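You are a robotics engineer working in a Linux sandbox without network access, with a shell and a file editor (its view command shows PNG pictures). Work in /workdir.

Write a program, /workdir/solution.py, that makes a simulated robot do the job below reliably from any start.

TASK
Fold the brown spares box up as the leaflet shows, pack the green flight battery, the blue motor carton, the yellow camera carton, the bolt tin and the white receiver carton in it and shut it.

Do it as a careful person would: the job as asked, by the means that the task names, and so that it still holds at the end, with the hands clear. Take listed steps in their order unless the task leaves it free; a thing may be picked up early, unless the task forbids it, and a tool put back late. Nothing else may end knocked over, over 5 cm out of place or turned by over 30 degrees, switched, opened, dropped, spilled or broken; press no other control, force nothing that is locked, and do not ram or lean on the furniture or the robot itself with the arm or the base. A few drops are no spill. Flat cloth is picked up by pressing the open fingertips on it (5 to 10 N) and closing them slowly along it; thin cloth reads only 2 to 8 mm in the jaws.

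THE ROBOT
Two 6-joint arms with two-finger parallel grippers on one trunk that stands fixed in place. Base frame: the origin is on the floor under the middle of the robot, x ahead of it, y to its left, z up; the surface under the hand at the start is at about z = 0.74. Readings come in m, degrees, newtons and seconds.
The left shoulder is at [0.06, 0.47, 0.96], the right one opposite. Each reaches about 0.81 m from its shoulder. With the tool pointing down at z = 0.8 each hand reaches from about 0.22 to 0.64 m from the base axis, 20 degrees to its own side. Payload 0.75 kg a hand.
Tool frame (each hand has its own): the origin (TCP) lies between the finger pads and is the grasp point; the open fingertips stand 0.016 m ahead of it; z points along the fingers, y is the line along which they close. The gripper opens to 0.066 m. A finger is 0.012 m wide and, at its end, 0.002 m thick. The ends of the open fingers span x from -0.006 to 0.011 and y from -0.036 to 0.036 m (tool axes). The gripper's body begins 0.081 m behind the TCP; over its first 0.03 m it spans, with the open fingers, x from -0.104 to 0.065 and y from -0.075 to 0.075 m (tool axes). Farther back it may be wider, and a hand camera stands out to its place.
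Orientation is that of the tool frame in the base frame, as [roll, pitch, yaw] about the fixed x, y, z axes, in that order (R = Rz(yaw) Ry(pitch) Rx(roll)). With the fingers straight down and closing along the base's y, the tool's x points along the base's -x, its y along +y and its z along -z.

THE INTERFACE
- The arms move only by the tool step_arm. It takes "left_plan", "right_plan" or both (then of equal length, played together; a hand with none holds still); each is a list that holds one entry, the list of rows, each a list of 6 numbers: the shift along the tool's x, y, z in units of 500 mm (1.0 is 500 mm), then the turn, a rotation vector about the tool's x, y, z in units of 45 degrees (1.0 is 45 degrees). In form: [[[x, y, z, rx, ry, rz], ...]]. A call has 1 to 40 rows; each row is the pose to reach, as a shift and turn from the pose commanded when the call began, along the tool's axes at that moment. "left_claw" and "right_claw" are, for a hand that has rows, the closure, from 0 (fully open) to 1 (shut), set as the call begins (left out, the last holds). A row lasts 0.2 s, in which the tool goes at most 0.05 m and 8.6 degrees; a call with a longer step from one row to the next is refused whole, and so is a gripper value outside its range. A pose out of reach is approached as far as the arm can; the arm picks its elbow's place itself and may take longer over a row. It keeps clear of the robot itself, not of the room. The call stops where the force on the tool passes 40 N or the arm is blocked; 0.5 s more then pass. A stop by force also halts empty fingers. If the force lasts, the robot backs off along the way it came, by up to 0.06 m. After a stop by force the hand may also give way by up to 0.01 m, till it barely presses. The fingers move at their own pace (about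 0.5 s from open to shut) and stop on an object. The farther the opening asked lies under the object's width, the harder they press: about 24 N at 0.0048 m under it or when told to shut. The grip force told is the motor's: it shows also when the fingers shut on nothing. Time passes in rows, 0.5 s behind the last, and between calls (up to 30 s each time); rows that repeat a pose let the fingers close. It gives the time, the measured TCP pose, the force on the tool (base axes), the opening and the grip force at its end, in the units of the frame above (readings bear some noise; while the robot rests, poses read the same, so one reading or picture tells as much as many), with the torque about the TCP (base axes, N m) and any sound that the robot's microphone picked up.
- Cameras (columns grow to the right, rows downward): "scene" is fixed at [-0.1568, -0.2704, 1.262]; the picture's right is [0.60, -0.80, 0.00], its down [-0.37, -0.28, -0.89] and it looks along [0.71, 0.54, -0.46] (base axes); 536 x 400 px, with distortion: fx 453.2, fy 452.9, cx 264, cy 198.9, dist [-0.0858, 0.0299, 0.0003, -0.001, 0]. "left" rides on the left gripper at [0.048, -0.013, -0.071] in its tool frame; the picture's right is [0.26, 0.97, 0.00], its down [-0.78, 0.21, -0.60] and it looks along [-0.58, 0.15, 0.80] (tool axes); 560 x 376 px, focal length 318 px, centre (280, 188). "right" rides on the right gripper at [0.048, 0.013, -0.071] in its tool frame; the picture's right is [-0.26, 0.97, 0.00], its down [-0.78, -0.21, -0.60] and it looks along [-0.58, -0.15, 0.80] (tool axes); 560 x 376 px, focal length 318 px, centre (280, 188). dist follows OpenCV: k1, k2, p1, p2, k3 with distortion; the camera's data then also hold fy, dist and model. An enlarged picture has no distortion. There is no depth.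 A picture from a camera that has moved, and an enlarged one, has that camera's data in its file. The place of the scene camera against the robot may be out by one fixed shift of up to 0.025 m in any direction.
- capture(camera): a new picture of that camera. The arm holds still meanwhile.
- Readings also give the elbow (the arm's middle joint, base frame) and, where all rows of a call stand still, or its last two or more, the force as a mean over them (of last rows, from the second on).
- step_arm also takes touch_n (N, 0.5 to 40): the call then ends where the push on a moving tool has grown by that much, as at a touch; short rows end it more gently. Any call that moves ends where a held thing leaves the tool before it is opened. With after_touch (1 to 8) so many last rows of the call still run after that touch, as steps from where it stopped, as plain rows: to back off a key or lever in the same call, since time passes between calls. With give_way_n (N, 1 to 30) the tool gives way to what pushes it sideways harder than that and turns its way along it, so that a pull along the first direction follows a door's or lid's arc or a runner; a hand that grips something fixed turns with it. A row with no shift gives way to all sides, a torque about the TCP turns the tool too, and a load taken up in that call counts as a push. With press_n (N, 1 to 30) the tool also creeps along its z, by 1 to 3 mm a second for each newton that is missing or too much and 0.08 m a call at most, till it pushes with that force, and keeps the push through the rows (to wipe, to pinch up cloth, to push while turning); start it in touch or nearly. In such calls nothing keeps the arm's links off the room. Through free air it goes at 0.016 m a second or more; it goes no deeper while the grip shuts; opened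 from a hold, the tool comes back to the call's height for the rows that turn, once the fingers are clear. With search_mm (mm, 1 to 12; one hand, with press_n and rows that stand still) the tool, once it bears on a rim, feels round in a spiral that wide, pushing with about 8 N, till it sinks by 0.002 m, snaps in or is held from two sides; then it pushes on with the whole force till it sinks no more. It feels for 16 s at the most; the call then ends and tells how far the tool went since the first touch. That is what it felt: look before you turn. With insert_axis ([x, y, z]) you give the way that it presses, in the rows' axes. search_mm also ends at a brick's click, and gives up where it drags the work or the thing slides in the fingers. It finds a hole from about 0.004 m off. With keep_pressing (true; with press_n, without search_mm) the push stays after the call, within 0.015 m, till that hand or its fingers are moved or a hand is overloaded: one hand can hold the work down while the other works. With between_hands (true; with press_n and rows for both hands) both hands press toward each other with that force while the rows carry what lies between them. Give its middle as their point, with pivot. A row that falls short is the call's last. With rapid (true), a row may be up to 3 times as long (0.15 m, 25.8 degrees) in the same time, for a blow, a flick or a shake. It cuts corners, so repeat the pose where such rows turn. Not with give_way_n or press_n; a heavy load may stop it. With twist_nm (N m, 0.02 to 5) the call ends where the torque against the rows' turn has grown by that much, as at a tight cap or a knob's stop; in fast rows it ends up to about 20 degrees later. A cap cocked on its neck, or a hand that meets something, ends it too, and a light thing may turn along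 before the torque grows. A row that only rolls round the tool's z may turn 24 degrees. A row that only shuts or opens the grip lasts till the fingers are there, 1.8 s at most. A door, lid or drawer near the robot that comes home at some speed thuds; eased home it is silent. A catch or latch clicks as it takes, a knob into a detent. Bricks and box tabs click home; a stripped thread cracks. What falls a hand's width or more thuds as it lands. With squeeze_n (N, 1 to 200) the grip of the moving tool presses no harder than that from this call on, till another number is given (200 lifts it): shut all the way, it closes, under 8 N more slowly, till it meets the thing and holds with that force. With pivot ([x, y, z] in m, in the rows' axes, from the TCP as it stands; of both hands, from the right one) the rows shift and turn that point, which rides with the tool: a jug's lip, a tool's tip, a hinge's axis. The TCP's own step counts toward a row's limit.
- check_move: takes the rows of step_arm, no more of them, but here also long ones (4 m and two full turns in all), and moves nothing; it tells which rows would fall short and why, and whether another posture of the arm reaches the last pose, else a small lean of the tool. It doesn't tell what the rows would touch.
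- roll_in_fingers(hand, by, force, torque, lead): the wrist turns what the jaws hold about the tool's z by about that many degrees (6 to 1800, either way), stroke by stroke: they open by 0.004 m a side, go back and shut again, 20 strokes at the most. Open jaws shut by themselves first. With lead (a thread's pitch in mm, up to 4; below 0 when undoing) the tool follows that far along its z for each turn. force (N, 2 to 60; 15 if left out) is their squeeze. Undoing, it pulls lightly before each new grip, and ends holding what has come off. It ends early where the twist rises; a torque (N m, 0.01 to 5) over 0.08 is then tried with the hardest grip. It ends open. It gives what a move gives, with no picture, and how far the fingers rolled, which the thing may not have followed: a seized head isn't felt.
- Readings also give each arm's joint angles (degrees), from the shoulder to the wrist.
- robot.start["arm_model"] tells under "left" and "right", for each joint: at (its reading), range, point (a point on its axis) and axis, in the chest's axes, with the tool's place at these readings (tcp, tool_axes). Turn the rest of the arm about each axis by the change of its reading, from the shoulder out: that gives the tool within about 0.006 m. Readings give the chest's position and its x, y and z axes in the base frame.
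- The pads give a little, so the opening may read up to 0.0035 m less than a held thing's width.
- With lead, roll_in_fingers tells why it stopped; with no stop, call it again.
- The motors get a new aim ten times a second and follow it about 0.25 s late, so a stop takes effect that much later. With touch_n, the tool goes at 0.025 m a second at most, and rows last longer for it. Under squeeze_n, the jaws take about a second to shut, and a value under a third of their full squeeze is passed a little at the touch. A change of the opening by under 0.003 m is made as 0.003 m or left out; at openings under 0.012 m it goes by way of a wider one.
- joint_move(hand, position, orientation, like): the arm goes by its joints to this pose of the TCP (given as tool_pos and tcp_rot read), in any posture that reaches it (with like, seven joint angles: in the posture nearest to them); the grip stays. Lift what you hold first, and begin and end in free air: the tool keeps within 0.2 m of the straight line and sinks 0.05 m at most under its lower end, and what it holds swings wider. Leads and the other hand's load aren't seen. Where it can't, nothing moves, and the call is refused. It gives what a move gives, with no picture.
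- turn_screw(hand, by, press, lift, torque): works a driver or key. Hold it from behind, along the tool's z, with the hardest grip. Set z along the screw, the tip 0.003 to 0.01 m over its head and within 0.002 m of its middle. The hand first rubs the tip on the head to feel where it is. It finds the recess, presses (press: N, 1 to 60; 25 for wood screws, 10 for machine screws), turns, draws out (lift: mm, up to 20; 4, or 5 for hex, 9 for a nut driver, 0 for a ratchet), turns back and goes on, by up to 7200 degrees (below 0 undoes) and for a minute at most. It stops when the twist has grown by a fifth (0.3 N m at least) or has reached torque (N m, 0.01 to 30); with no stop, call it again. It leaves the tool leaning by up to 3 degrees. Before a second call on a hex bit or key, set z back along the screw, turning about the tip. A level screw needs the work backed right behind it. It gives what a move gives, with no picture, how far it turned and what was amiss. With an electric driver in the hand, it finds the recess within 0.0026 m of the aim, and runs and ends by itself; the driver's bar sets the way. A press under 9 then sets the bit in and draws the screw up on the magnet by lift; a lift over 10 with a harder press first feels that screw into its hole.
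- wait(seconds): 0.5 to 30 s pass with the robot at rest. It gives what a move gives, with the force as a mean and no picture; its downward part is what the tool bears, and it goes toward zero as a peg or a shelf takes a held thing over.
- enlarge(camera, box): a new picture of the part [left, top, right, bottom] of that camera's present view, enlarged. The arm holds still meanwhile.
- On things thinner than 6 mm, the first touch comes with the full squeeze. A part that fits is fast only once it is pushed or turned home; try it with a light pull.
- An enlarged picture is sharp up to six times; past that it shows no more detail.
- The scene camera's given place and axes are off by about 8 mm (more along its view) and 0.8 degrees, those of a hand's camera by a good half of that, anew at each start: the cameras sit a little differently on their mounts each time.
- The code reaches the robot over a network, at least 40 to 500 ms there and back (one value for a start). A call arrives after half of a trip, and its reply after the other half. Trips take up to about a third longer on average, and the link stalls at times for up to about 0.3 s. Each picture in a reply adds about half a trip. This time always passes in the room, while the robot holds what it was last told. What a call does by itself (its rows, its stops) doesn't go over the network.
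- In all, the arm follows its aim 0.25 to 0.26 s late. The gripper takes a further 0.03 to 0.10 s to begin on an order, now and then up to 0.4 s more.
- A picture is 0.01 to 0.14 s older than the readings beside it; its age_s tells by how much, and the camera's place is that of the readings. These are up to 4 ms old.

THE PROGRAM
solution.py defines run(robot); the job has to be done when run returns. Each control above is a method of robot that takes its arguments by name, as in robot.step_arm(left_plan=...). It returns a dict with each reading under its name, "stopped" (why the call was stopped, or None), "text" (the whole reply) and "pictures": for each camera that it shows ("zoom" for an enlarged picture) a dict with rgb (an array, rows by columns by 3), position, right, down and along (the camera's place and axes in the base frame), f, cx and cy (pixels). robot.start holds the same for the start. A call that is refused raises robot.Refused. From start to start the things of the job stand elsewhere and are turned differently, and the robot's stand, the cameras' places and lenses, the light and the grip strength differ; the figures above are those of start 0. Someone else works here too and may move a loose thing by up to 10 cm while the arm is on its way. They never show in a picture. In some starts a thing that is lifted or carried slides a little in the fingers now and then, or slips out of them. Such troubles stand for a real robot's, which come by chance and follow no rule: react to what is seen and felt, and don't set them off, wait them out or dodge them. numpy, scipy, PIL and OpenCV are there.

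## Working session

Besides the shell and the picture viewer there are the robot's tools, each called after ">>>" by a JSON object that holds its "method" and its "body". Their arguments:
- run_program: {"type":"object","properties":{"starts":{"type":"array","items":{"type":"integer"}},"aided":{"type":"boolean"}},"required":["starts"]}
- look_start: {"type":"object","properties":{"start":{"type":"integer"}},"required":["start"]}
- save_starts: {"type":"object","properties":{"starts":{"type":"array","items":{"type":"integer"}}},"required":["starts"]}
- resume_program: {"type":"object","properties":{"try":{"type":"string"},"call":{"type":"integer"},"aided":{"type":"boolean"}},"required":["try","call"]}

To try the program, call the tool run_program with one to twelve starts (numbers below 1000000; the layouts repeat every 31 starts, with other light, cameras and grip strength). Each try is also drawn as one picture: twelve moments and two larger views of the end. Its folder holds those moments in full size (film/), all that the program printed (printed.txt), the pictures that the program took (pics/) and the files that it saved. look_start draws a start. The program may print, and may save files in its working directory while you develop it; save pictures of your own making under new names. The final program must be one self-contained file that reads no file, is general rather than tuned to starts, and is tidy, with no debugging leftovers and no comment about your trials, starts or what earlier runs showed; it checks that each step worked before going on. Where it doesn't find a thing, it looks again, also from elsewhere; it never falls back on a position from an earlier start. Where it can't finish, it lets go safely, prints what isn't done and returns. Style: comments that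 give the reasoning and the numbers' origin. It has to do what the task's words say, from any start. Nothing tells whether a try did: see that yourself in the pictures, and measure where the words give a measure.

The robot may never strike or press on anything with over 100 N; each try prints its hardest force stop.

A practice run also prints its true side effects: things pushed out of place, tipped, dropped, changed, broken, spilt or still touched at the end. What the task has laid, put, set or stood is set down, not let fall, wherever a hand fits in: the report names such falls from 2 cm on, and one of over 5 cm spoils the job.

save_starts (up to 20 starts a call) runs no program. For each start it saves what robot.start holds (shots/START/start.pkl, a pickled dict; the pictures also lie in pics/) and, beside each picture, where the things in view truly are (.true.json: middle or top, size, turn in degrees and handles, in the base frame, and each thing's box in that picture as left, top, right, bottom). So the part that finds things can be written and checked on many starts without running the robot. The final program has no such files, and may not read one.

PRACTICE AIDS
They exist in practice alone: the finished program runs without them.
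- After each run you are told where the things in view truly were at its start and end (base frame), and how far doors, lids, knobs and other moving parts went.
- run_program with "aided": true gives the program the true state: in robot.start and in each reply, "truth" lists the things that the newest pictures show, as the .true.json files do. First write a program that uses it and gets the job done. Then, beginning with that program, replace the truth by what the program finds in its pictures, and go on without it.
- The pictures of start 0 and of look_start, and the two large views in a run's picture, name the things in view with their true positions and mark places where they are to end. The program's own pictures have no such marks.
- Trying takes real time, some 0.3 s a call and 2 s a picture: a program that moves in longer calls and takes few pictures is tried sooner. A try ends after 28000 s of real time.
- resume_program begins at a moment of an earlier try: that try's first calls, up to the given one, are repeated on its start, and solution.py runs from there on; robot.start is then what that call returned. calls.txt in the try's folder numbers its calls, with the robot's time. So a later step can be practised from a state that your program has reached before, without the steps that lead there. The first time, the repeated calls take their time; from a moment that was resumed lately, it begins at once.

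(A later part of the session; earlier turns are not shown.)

```bash
cd /workdir; ls; cat b l; wc -l src/*.py exp/*.py
```

```text
an1.py
an2.py
an3.py
an4.py
b
build.py
cal1.pkl
exp
l
m0.png
m1.png
parts.txt
pics
runs
sheet.py
shots
solution.py
src
start0
tools_rect.py
#!/bin/bash
cd /workdir; python3 build.py src/kin.py src/arm.py src/see.py src/survey.py $(cat parts.txt 2>/dev/null) exp/dev.py "$@"; python3 -c "import ast;ast.parse(open('solution.py').read())"
#!/bin/bash
cd /workdir; d=$(ls -d runs/* | tail -1); echo $d; cat $d/log.txt | sed 's/np.float64//g; s/  */ /g' | cut -c1-${W:-300}; ls $d/s_*.png >/dev/null 2>&1 && python3 sheet.py ${1:-4} ${2:-380} $d/s_*.png
  225 src/arm.py
   56 src/blank.py
   62 src/box.py
  135 src/fold.py
  124 src/kin.py
  190 src/see.py
   47 src/survey.py
   56 exp/blank_old.py
   52 exp/dev.py
   46 exp/e1.py
   16 exp/e10.py
   10 exp/e2.py
   47 exp/e3.py
   28 exp/e4.py
   24 exp/e5.py
   24 exp/e6.py
   27 exp/e7.py
   26 exp/e8.py
   38 exp/e9.py
   96 exp/kin_old.py
   14 exp/off.py
 1343 total
```

```bash
cd /workdir; cat src/kin.py src/arm.py
```

```text
import numpy as np
import cv2
from scipy.optimize import least_squares
from scipy.spatial.transform import Rotation as Rot

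MM = 1e-3
X, Y, Z = np.eye(3)


# ---------------------------------------------------------------- geometry

def unit(v):
    v = np.asarray(v, float)
    return v / np.linalg.norm(v)


def rot(axis, deg):
    return cv2.Rodrigues(unit(axis) * np.radians(deg))[0]


def rotvec(R):
    return Rot.from_matrix(R).as_rotvec()


def pose(R=None, p=(0, 0, 0)):
    T = np.eye(4)
    if R is not None:
        T[:3, :3] = R
    T[:3, 3] = p
    return T


def inv(T):
    return pose(T[:3, :3].T, -T[:3, :3].T @ T[:3, 3])


def apply(T, points):
    return np.asarray(points, float) @ T[:3, :3].T + T[:3, 3]


def nudge(x):
    """The pose of a shift x[:3] (m) and a rotation vector x[3:] (radians)."""
    return pose(cv2.Rodrigues(np.array(x[3:6], float))[0], x[:3])


def hinge(point, axis, deg):
    R = rot(axis, deg)
    return pose(R, point - R @ np.asarray(point, float))


def shifted(T, d):
    return pose(T[:3, :3], T[:3, 3] + d)


def gap(A, B):
    """Distance (m) and angle (degrees) between two poses."""
    c = (np.trace(A[:3, :3].T @ B[:3, :3]) - 1) / 2
    return np.linalg.norm(A[:3, 3] - B[:3, 3]), np.degrees(np.arccos(np.clip(c, -1, 1)))


def blend(A, B, t, about=(0, 0, 0)):
    """The pose at t between A and B; the point 'about' (tool axes) goes straight."""
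    R = A[:3, :3] @ cv2.Rodrigues(t * rotvec(A[:3, :3].T @ B[:3, :3]))[0]
    return pose(R, (1 - t) * apply(A, about) + t * apply(B, about) - R @ about)


def spin(i, a):
    """Rotation by a (radians) about the coordinate axis i."""
    j, k = (i + 1) % 3, (i + 2) % 3
    R = np.eye(3)
    R[j, j] = R[k, k] = np.cos(a)
    R[k, j] = np.sin(a)
    R[j, k] = -R[k, j]
    return R


class Chain:
    """Kinematics of one arm. The link lengths are those of robot.start["arm_model"];
    its third joint is fixed and left out. The right arm mirrors the left."""

    UPPER, FORE, HAND = np.array([0.06, 0, 0.3]), 0.3, 0.2
    FLANGE = np.array([[0, 0, 1.0], [0, 1, 0], [-1, 0, 0]])

    def __init__(self, side, start):
        model = start["arm_model"][side]
        self.sign = -1.0 if side == "left" else 1.0
        self.shoulder = np.add(model["point"][1], start["chest position"])
        self.limits = np.radians(np.delete(model["range"], 2, 0))

    def links(self, q):
        """Tool pose, joint axes and a point on each axis."""
        s = self.sign
        waist = spin(2, s * q[0])
        elbow = self.shoulder + waist @ spin(1, q[1]) @ self.UPPER
        fore = waist @ spin(1, q[1] + q[2] - np.pi / 2)
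        wrist = elbow + fore[:, 0] * self.FORE
        rolled = fore @ spin(0, s * q[3])
        hand = rolled @ spin(1, q[4]) @ spin(0, s * q[5])
        axes = [s * Z, waist[:, 1], waist[:, 1], s * fore[:, 0], rolled[:, 1], s * hand[:, 0]]
        points = [self.shoulder, self.shoulder, elbow, wrist, wrist, wrist]
        return pose(hand @ self.FLANGE, wrist + hand[:, 0] * self.HAND), np.array(axes), np.array(points)

    def forward(self, q):
        return self.links(q)[0]

    def inverse(self, T, near=None):
        """Joint angles for T with the elbow up, or None. Of the two wrist postures it takes
        the one nearest to 'near', else the one with the wrist bent down."""
        s = self.sign
        w = T[:3, 3] - T[:3, 2] * self.HAND - self.shoulder
        heading, r, d = np.arctan2(w[1], w[0]), np.hypot(w[0], w[1]), np.linalg.norm(w)
        upper = np.linalg.norm(self.UPPER)
        c = (upper ** 2 + d ** 2 - self.FORE ** 2) / (2 * upper * d)
        if abs(c) > 1:
            return None
        lean = np.arctan2(r, w[2]) - np.arccos(c) - np.arctan2(self.UPPER[0], self.UPPER[2])
        elbow = spin(1, lean) @ self.UPPER
        pitch = np.arctan2(elbow[2] - w[2], r - elbow[0])
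        M = (spin(2, heading) @ spin(1, pitch)).T @ T[:3, :3] @ self.FLANGE.T
        both = [np.array([s * heading, lean, pitch - lean + np.pi / 2,
                          s * np.arctan2(k * M[1, 0], -k * M[2, 0]),
                          k * np.arccos(np.clip(M[0, 0], -1, 1)),
                          s * np.arctan2(k * M[0, 1], k * M[0, 2])]) for k in (1, -1)]
        return both[0] if near is None else min(both, key=lambda q: np.abs(q - near).sum())
from kin import *
# ---------------------------------------------------------------- the arms

class Trouble(Exception):
    """A step did not work."""


class Stopped(Trouble):
    """The robot ended a move by itself."""


# The fingers as the scene camera shows them (tool axes, m): each ends in an edge 10 mm wide and
# 1.3 mm thick, 16 mm ahead of the TCP. From there back the inner face falls away by 0.095, the
# outer face by 0.43, and the two narrow sides by 0.2 (+x) and 0.35 (-x).
TIP = np.array([3.6, 0, 16]) * MM
OPEN = 66 * MM


def finger(k, width=OPEN):
    """The middle of the inner edge of the fingertip on the side k (+1 or -1) of the tool's y."""
    return TIP + [0, k * width / 2, 0]


def claw_for(width):
    return float(np.clip(1 - width / OPEN, 0, 1))


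def tool(point, at, along, across):
    """Tool pose with its own 'point' at 'at', the fingers along 'along', y near 'across'."""
    z = unit(along)
    y = unit(across - z * np.dot(across, z))
    R = np.c_[np.cross(y, z), y, z]
    return pose(R, at - R @ point)


class Arm:
    """One arm, driven by where its fingers truly are.

    A joint comes to rest short of its command by its friction and its sag, both measured from
    commands and readings in free air, so every row is sent that much farther. The zero errors
    of the joints and the camera's seat are found anew at each start (see calibrate)."""

    FRICTION = np.radians([0.16, 1.09, 0.43, 0.08, 0.16, 0.11])
    SAG = np.radians([0, 2.75, 1.8, 2.07, 2.45, 0])  # per metre of level lever
    STIFFNESS = np.array([100, 265, 230, 55, 50, 10.0])  # N m per radian
    press, press_at = 0.0, TIP  # newtons with which this point of the tool bears down

    def __init__(self, side, start):
        self.side = side
        self.chain = Chain(side, start)
        self.zero = np.zeros(6)   # true joint angles less the readings
        self.seat = np.eye(4)     # true tool frame in the frame that the joints give
        self.read(start)
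        self.told_mount = inv(self.reading) @ camera_pose(start["pictures"][side])
        self.mount = self.told_mount
        self.command = self.reading
        self.aim = self.q         # joint angles last aimed at
        self.slack = np.zeros(6)  # where each joint stands in its friction band, -1 to 1
        self.drift = np.zeros(3)  # what the command has to lie beside the model's

    def read(self, reply):
        R = Rot.from_euler("xyz", reply[self.side + "_tcp_rot"], degrees=True).as_matrix()
        self.reading = pose(R, reply[self.side + "_tool_pos"])
        coarse = np.radians(np.delete(reply[self.side + "_joint angles"], 2))
        fine = self.chain.inverse(self.reading, coarse)
        self.q = fine if fine is not None and np.abs(fine - coarse).max() < 0.03 else coarse
        self.width = reply[self.side + "_gripper_width"]
        self.force = np.array(reply[self.side + "_ft_force"])

    def true(self, q):
        return self.chain.forward(q + self.zero) @ self.seat

    @property
    def now(self):
        return self.true(self.q)

    @property
    def goal(self):
        return self.true(self.aim)

    def solve(self, T, near=None):
        q = self.chain.inverse(T @ inv(self.seat), near)
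        return None if q is None else q - self.zero

    def margin(self, q):
        """How many degrees q keeps from the joints' ends, a straight elbow (11.3) and the
        wrist's singular posture; below 0 it should not be used."""
        if q is None:
            return -180.0
        low, high = self.chain.limits.T
        return np.degrees(min((q - low).min() - 0.07, (high - q).min() - 0.07, q[2] - 0.40, q[4] - 0.14))

    def sag(self, q):
        T, axes, points = self.chain.links(q)
        loads = np.array([points[3]] * 3 + [T[:3, 3]] * 3)
        return self.SAG * (np.cross(loads - points, Z) * axes).sum(1)

    def lean(self, q):
        """How far each joint is to be sent beyond q for the hand to bear down."""
        T, axes, points = self.chain.links(q)
        return -self.press * np.cross(axes, apply(T, self.press_at) - points)[:, 2] / self.STIFFNESS

    def rows(self, path, loaded):
        """Commands for a path of joint angles. Under load the reading lags on purpose, so the
        path goes on from the last aim; in free air it goes on from the reading."""
        last, slack, out = self.aim if loaded else self.q, self.slack, []
        for q in path:
            slack = np.clip(slack + (q - last) / np.radians(0.1), -1, 1)
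            if self.press:  # the shoulder then gives the force, and the contact its place
                slack[1] = 0
            T = self.chain.forward(q + self.sag(q) + self.lean(q) + self.FRICTION * slack)
            out.append((shifted(T, self.drift), q, slack))
            last = q
        return out


class Rig:
    """The robot with both its arms."""

    ROW, TURN = 0.048, 8.3  # the most that a row may go, m and degrees

    def __init__(self, robot):
        self.robot = robot
        self.left, self.right = self.arms = [Arm(s, robot.start) for s in ("left", "right")]
        self.text = ""

    def call(self, name, **args):
        reply = getattr(self.robot, name)(**args)
        if "left_tool_pos" in reply:
            for arm in self.arms:
                arm.read(reply)
            self.text += reply["text"]
        return reply

    def jump(self, arm, q):
        """Go by the joints, in free air. It also makes the commanded pose known exactly."""
        T = arm.chain.forward(q + arm.sag(q))
        self.call("joint_move", hand=arm.side, position=T[:3, 3].tolist(),
                  orientation=Rot.from_matrix(T[:3, :3]).as_euler("xyz", degrees=True).tolist(),
                  like=np.insert(np.degrees(q), 2, 0).tolist())
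        arm.command, arm.aim, arm.drift = T, q, np.zeros(3)
        arm.slack = np.clip((q - arm.q) / arm.FRICTION, -1, 1)

    def play(self, paths, width=None, loaded=False, rest=1, **options):
        """Send {arm: joint angles for each row}."""
        n = max(len(p) for p in paths.values()) + rest
        plans = {a: a.rows(list(p) + [p[-1]] * (n - len(p)), loaded) for a, p in paths.items()}
        steps = {a: [] for a in plans}
        for i in range(n):  # split the rows that the friction's lead has made too long
            before = {a: plans[a][i - 1][0] if i else a.command for a in plans}
            parts = max(int(max(np.divide(gap(before[a], plans[a][i][0]), (self.ROW, self.TURN)))) + 1
                        for a in plans)
            for a in plans:
                T, q, slack = plans[a][i]
                steps[a] += [(blend(before[a], T, (k + 1) / parts), q, slack) for k in range(parts)]
        for a, w in (width or {}).items():
            options[a.side + "_claw"] = claw_for(w)
        for first in range(0, len(next(iter(steps.values()))), 40):
            args = dict(options)
            for a in steps:
                moves = [inv(a.command) @ s[0] for s in steps[a][first:first + 40]]
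                args[a.side + "_plan"] = [[np.r_[D[:3, 3] / 0.5, np.degrees(rotvec(D[:3, :3])) / 45].tolist()
                                           for D in moves]]
            stopped = self.call("step_arm", **args)["stopped"]
            if stopped:  # both hands' commands are now their measured poses
                for a in self.arms:
                    a.command, a.aim, a.slack, a.press = a.reading, a.q, np.zeros(6), 0.0
                raise Stopped(stopped)
            for a in steps:
                a.command, a.aim, a.slack = steps[a][first:first + 40][-1]

    def trace(self, arm, poses, step=0.01, about=TIP):
        """Joint angles along straight lines through the poses, 'step' m (or 300 degrees
        for each metre of it) a row."""
        T, q, path = arm.goal, arm.aim, []
        for goal in poses:
            d = np.linalg.norm(apply(goal, about) - apply(T, about))
            n = int(max(d / step, gap(T, goal)[1] / min(7.0, 500 * step))) + 1
            for k in range(n):
                q = arm.solve(blend(T, goal, (k + 1) / n, about), q)
                if q is None:
                    raise Trouble(f"the {arm.side} hand does not reach {goal[:3, 3].round(3)}")
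                path.append(q)
            T = goal
        return path

    def move(self, arm, *poses, step=0.01, about=TIP, width=None, **options):
        return self.play({arm: self.trace(arm, poses, step, about)},
                         None if width is None else {arm: width}, **options)

    def swing(self, arm, q, width=None):
        """A free move, straight in the joints."""
        n = 1
        while True:
            path = [arm.aim + (q - arm.aim) * k / n for k in range(n + 1)]
            T = [arm.true(p) for p in path]
            if all(np.all(np.less(gap(a, b), (0.035, 7.5))) for a, b in zip(T, T[1:])):
                break
            n += 1 + n // 4
        return self.play({arm: path[1:]}, None if width is None else {arm: width})

    def settle(self, arm, within=1 * MM, about=TIP, tries=4):
        """In free air, bring the reading to the aim; returns what is left."""
        for i in range(tries + 1):
            off = apply(arm.goal, about) - apply(arm.now, about)
            if np.linalg.norm(off) < within or i == tries:
                return off
            arm.drift = np.clip(arm.drift + 0.6 * off, -0.02, 0.02)
            self.play({arm: [arm.aim]})

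    def grip(self, arm, width, rows=3, **options):
        return self.play({arm: [arm.aim] * rows}, {arm: width}, loaded=True, rest=0, **options)

    def look(self, arm):
        """A picture of the hand's camera, with the joint angles at which it was taken."""
        shot = dict(self.call("capture", camera=arm.side)["pictures"][arm.side])
        q = arm.chain.inverse(camera_pose(shot) @ inv(arm.told_mount), arm.q)
        shot["q"] = arm.q if q is None else q
        shot["pose"] = arm.true(shot["q"]) @ arm.mount
        return shot


def camera_pose(shot):
    U, _, V = np.linalg.svd(np.c_[shot["right"], shot["down"], shot["along"]])
    return pose(U @ V, shot["position"])
```

```bash
cd /workdir; cat src/see.py src/survey.py src/box.py
```

```text
from arm import *
# ---------------------------------------------------------------- pictures

def pixels(shot, points):
    """Columns and rows of points given in the camera's axes."""
    z = np.maximum(points[..., 2], 1e-3)
    x, y = points[..., 0] / z, points[..., 1] / z
    if "dist" in shot:
        k1, k2, p1, p2, k3 = shot["dist"]
        r2 = np.minimum(x * x + y * y, 1.5)
        s = 1 + k1 * r2 + k2 * r2 ** 2 + k3 * r2 ** 3
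        x, y = x * s + 2 * p1 * x * y + p2 * (r2 + 2 * x * x), y * s + p1 * (r2 + 2 * y * y) + 2 * p2 * x * y
    return np.stack([shot["f"] * x + shot["cx"], shot.get("fy", shot["f"]) * y + shot["cy"]], -1) - 0.5


def sample(image, uv):
    uv = uv.astype(np.float32)
    return cv2.remap(image, uv[..., 0], uv[..., 1], cv2.INTER_LINEAR, borderMode=cv2.BORDER_REPLICATE)


def in_view(shot, uv, rim=3):
    h, w = shot["rgb"].shape[:2]
    return (uv[..., 0] > rim) & (uv[..., 0] < w - 1 - rim) & (uv[..., 1] > rim) & (uv[..., 1] < h - 1 - rim)


def layers(shot):
    """Brightness and brownness. Card is far redder than blue under any lamp; the table, the
    walls and the robot are grey. The 60 keeps the grain of dark places down."""
    if "light" not in shot:
        rgb = shot["rgb"].astype(np.float32)
        shot["light"] = rgb.sum(2)
        shot["brown"] = (rgb[..., 0] - rgb[..., 2]) / (shot["light"] + 60)
    return shot["light"], shot["brown"]


def normals(shot, view, points, along, outward):
    """Pixels of edge points and the edges' normals in the picture, pointing outward."""
    uv = pixels(shot, apply(view, points))
    t = pixels(shot, apply(view, points + along * MM)) - uv
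    n = np.c_[t[:, 1], -t[:, 0]] / (np.linalg.norm(t, axis=1)[:, None] + 1e-9)
    out = pixels(shot, apply(view, points + outward * MM)) - uv
    return uv, n * np.sign((n * out).sum(1))[:, None]


def steepest_fall(image, uv, n, reach):
    """Where, within 'reach' pixels along each normal, the image falls most over 3 pixels."""
    k = np.arange(-reach - 2, reach + 2.1, 0.5)
    lines = uv[:, None] + k[None, :, None] * n[:, None]
    side = np.c_[n[:, 1], -n[:, 0]][:, None]
    values = sum(sample(image, lines + side * d) for d in (-1.5, 0, 1.5)) / 3
    fall = cv2.GaussianBlur(values[:, :-6] - values[:, 6:], (5, 1), 0)
    i, r = fall[:, 1:-1].argmax(1) + 1, np.arange(len(uv))
    a, b, c = fall[r, i - 1], fall[r, i], fall[r, i + 1]
    offset = k[i + 3] + np.clip(0.25 * (a - c) / np.minimum(a - 2 * b + c, -1e-6), -0.5, 0.5)
    return uv + offset[:, None] * n, b


class Edges:
    """Points of a model's edges and where a picture shows them."""

    def __init__(self, shot, points, n, hits, keep):
        self.shot, self.points, self.n, self.hits = shot, points[keep], n[keep], hits[keep]

    def misfit(self, view):
        return ((pixels(self.shot, apply(view, self.points)) - self.hits) * self.n).sum(1)


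def finger_edges(shot, view, reach):
    """The outline of the two open fingertips, dark against what lies behind."""
    points, along, outward = [], [], []
    for k in (-1, 1):
        for a, b, out in (((9.0, 35.2, 14), (13.0, 43.8, -6), (1, 0, 0)),
                          ((7.1, 33, 16), (0.1, 33, 16), (0, -1, 0)),
                          ((-2.1, 33.2, 14), (-10.2, 35.4, -9), (0, -1, 0))):
            a, b, out = np.multiply([a, b, out], [1, k, 1])
            points += list(np.linspace(a, b, 8) * MM)
            along += [unit(b - a)] * 8
            outward += [out] * 8
    points = np.array(points)
    uv, n = normals(shot, view, points, np.array(along), np.array(outward, float))
    hits, rise = steepest_fall(-layers(shot)[0], uv, n, reach)
    return Edges(shot, points, n, hits, rise > 50)


# Half the outline of the flat blank (mm), from a rectified picture of it. Origin: the middle of
# the floor panel, on the table; y runs toward the lid.
HALF = np.array([(36, -200), (38, -203), (69, -203), (71, -200), (90.8, -200), (94.3, -144), (100.3, -144),
                 (100.3, -148), (136.5, -148), (146, -128), (146, -89.2), (148, -89.2), (148, 89.2),
                 (146, 89.2), (146, 128), (136.5, 148), (100.3, 148), (93, 149.6), (101, 151.3), (109.5, 157),
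                 (118, 167.5), (127, 182), (135, 197.5), (135, 293), (93, 309.6), (92.7, 316.7), (87, 317),
                 (76, 359.6)]) * MM
OUTLINE = np.vstack([HALF, HALF[::-1] * [-1, 1]])
CARD = 3 * MM


def rim_points(polygon, step=6 * MM):
    """Points along the sides of a polygon (counter-clockwise), with the sides' directions."""
    points, along = [], []
    for a, b in zip(polygon, np.roll(polygon, -1, 0)):
        length = np.linalg.norm(b - a)
        if length > 8 * MM:
            n = int(length / step)
            points += list(a + (np.arange(n)[:, None] + 0.5) / n * (b - a))
            along += [(b - a) / length] * n
    return np.pad(points, ((0, 0), (0, 1))), np.pad(along, ((0, 0), (0, 1)))


def card_edges(shot, view, points, along, outward, reach):
    """Where card gives way to something grey that is not a dark finger in front of it."""
    light, brown = layers(shot)
    uv, n = normals(shot, view, points, along, outward)
    hits, fall = steepest_fall(brown, uv, n, reach)
    inner, outer = sample(light, hits[:, None] + np.array([-3, 3])[:, None] * n[:, None]).T
    keep = (fall > 0.05) & in_view(shot, hits) & (outer > 0.45 * inner) & (apply(view, points)[:, 2] > 0.03)
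    return Edges(shot, points, n, hits, keep)


def blank_edges(shot, view, reach):
    points, along = rim_points(OUTLINE)
    outward = np.cross(along, Z)
    # Where the cut face is in view, the outline is its lower edge.
    points[:, 2] = np.where(((inv(view)[:3, 3] - points) * outward).sum(1) > 0, 0, CARD)
    return card_edges(shot, view, points, along, outward, reach)


def fit_view(find, shot, view, reaches, doubt=(0.05, 0.1)):
    """Refine the pose of a model in the camera's axes, in ever narrower searches. 'doubt' is
    how far (m, radians) it may go for the cost of one pixel."""
    for reach in reaches:
        edges = find(shot, view, reach)
        x = least_squares(lambda x: np.r_[edges.misfit(nudge(x) @ view), x / np.repeat(doubt, 3)],
                          np.zeros(6), loss="cauchy", f_scale=max(0.4, reach / 8), x_scale=0.01, max_nfev=25).x
        view = nudge(x) @ view
    return view, find(shot, view, reaches[-1])


def on_table(x, y, heading, height):
    return pose(spin(2, heading), (x, y, height))


def calibrate(shots, blank):
    """Find each arm's zero errors and camera seat, and the blank's place, from pictures
    {arm: [shot]} that show the flat blank beyond the open fingers. Returns the blank's pose
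    and the median misfit in pixels."""
    seen = {}
    for arm, series in shots.items():
        bright = dict(series[0], rgb=np.percentile([s["rgb"] for s in series], 75, axis=0))
        bright.pop("light", None)
        starts = [pose(p=(x, y, 0)) @ inv(arm.mount) for x in (-0.006, 0.006) for y in (-0.006, 0.006)]
        fits = [fit_view(finger_edges, bright, v, (20, 10, 5, 2), (0.01, 0.003)) for v in starts]
        tips = max(fits, key=lambda f: (np.abs(f[1].misfit(f[0])) < 0.7).sum())[1]
        views = []
        for shot in series:
            view, edges = fit_view(blank_edges, shot, inv(arm.true(shot["q"]) @ arm.mount) @ blank, (30, 20, 10, 5, 3))
            if (np.abs(edges.misfit(view)) < 0.7).sum() > 50:
                views.append(edges)
        seen[arm] = tips, views
    # The spreads are those of the robot's data sheet: wrist zeros 2 degrees, camera seat 4 mm and
    # 0.4 degrees. A picture's own pose may be off by 0.7 mm and 0.12 degrees (play in the gears).
    spread = np.r_[np.radians([0.6, 0.6, 0.6, 2, 2, 2]), [4 * MM] * 3, np.radians([0.45] * 3), [1 * MM] * 3]
    play = np.r_[[0.7 * MM] * 3, np.radians([0.12] * 3)]
    base = np.r_[blank[:2, 3], np.arctan2(blank[1, 0], blank[0, 0]), blank[2, 3]]

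    def whitened(edges, view):
        """The edges' own best view and the matrix that weighs a step from it."""
        fit = least_squares(lambda x: edges.misfit(nudge(x) @ view), np.zeros(6), loss="cauchy", f_scale=0.4, x_scale=0.01)
        info = fit.jac.T @ fit.jac / 0.6 ** 2 + np.eye(6)
        return nudge(fit.x) @ view, np.linalg.cholesky(np.linalg.inv(np.linalg.inv(info) + np.diag(play ** 2))).T

    measured = {arm: [(e.shot["q"], *whitened(e, inv(arm.true(e.shot["q"]) @ arm.mount) @ blank)) for e in views]
                for arm, (_, views) in seen.items()}

    def unpack(x):
        for i, arm in enumerate(seen):
            v = x[4 + 15 * i:19 + 15 * i] * spread
            arm.zero, arm.seat = v[:6], pose(p=v[12:])
            arm.mount = pose(p=v[6:9]) @ arm.told_mount @ nudge(np.r_[0, 0, 0, v[9:12]])
        return on_table(*(base + x[:4] * [0.03, 0.03, 0.1, 0.002]))

    def misfit(x):
        B, out = unpack(x), [x]
        for arm, (tips, _) in seen.items():
            out.append(tips.misfit(inv(arm.mount)) / 1.0)
            for q, view, weight in measured[arm]:
                D = inv(arm.true(q) @ arm.mount) @ B @ inv(view)
                out.append(weight @ np.r_[D[:3, 3], rotvec(D[:3, :3])])
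        return np.concatenate(out)

    fit = least_squares(misfit, np.zeros(4 + 15 * len(seen)), loss="soft_l1", f_scale=2)
    return unpack(fit.x), {arm: len(m) for arm, m in measured.items()}, np.sqrt(np.mean(fit.fun ** 2))
from see import *
# ---------------------------------------------------------------- looking round

PARK = np.radians([5, 0, 75, 0, 95, 0])  # hand high beside the work, clear of the other arm


def viewpoint(arm, eye, target, right):
    """The tool pose that puts the hand's camera at 'eye', looking at 'target'."""
    z = unit(target - eye)
    x = unit(right - z * np.dot(right, z))
    return pose(np.c_[x, np.cross(z, x), z], eye) @ inv(arm.mount)


def survey_poses(arm, blank, count=7):
    """Views of the blank that lie far apart in the joints, so that each zero error shows."""
    rng, found = np.random.default_rng(0), []
    rim = apply(blank, rim_points(OUTLINE)[0])
    for _ in range(1500):
        target = apply(blank, [0, rng.uniform(-0.05, 0.22), 0])
        eye = target + rng.uniform([-0.2, -0.35, 0.2], [0.1, 0.35, 0.34])
        T = viewpoint(arm, eye, target, rot(Z, rng.uniform(0, 360)) @ X)
        q = arm.solve(T)
        if (arm.margin(q) > 8 and abs(q[3]) < 1.2 and T[2, 2] < -0.55 and T[2, 3] > blank[2, 3] + 0.13
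                and 0.29 < T[0, 3] < 0.52 and apply(T, [-0.11, 0, -0.1])[0] < 0.6):
            p = apply(inv(T @ arm.mount), rim)
            # The fingers hide the picture's lower corners.
            clear = (p[:, 2] > 0) & (np.abs(p[:, 0]) < 0.8 * p[:, 2]) & (np.abs(p[:, 1]) < 0.55 * p[:, 2])
            clear &= (p[:, 1] < -0.2 * p[:, 2]) | (np.abs(p[:, 0]) < 0.35 * p[:, 2])
            found.append((clear.sum(), q))
    found = [q for _, q in sorted(found, key=lambda f: -f[0])[:max(2 * count, len(found) // 2)]]
    chosen = found[:1]
    while len(chosen) < min(count, len(found)):
        chosen.append(max(found, key=lambda q: min(np.linalg.norm((q - c) * [2, 2, 1, 1.5, 1.5, 0.7]) for c in chosen)))
    return sorted(chosen, key=lambda q: q[5])


def survey(rig, blank):
    shots = {}
    for arm in rig.arms:
        rig.jump(arm, PARK)
    for arm in rig.arms:
        shots[arm] = []
        for q in survey_poses(arm, blank):
            rig.swing(arm, q)
            shots[arm].append(rig.look(arm))
        rig.swing(arm, PARK)
    return calibrate(shots, blank)
from see import *
# ---------------------------------------------------------------- the box

def mirrored(half):
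    return list(half) + [(-x, y) for x, y in half[::-1]]


def panel_table():
    """name: (parent, a point of the crease, the way the flat panel leaves it, outline), in mm on
    the flat blank, from a rectified picture of it. The origin is the middle of the floor, on the
    table; y runs toward the lid."""
    table = {
        "floor": (None, (0, 0), (0, 1), mirrored([(96.5, -91.5), (96.5, 91.5)])),
        "front wall": ("floor", (0, -91.5), (0, -1), mirrored([(98.3, -142.6), (98.3, -91.5)])),
        "wall top": ("front wall", (0, -142.6), (0, -1), mirrored([(94.3, -148.9), (94.3, -142.6)])),
        "inner wall": ("wall top", (0, -148.9), (0, -1),
                       mirrored([(36, -200), (38, -203), (69, -203), (71, -200), (90.8, -200), (94, -148.9)])),
        "back wall": ("floor", (0, 91.5), (0, 1), mirrored([(96.5, 91.5), (96.5, 142.5)])),
        "lid": ("back wall", (0, 142.5), (0, 1), mirrored([(92.7, 142.5), (92.7, 315.5)])),
        "lid flap": ("lid", (0, 315.5), (0, 1), mirrored([(87, 315.5), (76, 359.6)])),
    }
    ear = [(100.3, 88), (146, 88), (146, 128), (136.5, 148), (100.3, 148)]
    wing = [(92, 149.6), (101, 151.3), (109.5, 157), (118, 167.5), (127, 182), (135, 197.5), (135, 293), (92, 309.6)]
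    for name, s in (("right", 1), ("left", -1)):
        def placed(outline, t=1):
            return [(s * x, t * y) for x, y in outline][::s * t]
        table[name + " side"] = ("floor", (s * 96.5, 0), (s, 0), placed([(96.5, -89.2), (148, -89.2), (148, 89.2), (96.5, 89.2)]))
        table[name + " front ear"] = (name + " side", (s * 123, -88), (0, -1), placed(ear, -1))
        table[name + " back ear"] = (name + " side", (s * 123, 88), (0, 1), placed(ear))
        table[name + " lid wing"] = ("lid", (s * 92, 245), (s, 0), placed(wing))
    return table


class Panel:
    def __init__(self, parent, point, outward, outline):
        self.parent, self.outline = parent, np.array(outline) * MM
        x = np.r_[outward, 0.0]
        # The crease's frame: x leaves it along the flat panel, z is up. Card bends at its middle.
        self.crease = pose(np.c_[x, np.cross(Z, x), Z], np.r_[np.array(point) * MM, CARD / 2])
        self.length = ((np.array(outline) - point) @ outward).max()

    def folded(self, angle):
        return self.crease @ pose(spin(1, -np.radians(angle))) @ inv(self.crease)


PANELS = {name: Panel(*row) for name, row in panel_table().items()}


class Box:
    """Where the box is and how far each crease is bent."""

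    def __init__(self, place, angles=None):
        self.place = place
        self.angle = dict.fromkeys(PANELS, 0.0) | (angles or {})

    def frame(self, name):
        """Takes points of the flat blank to where they are on this panel."""
        panel = PANELS[name]
        return self.place if panel.parent is None else self.frame(panel.parent) @ panel.folded(self.angle[name])

    def crease(self, name):
        return self.frame(PANELS[name].parent) @ PANELS[name].crease
```

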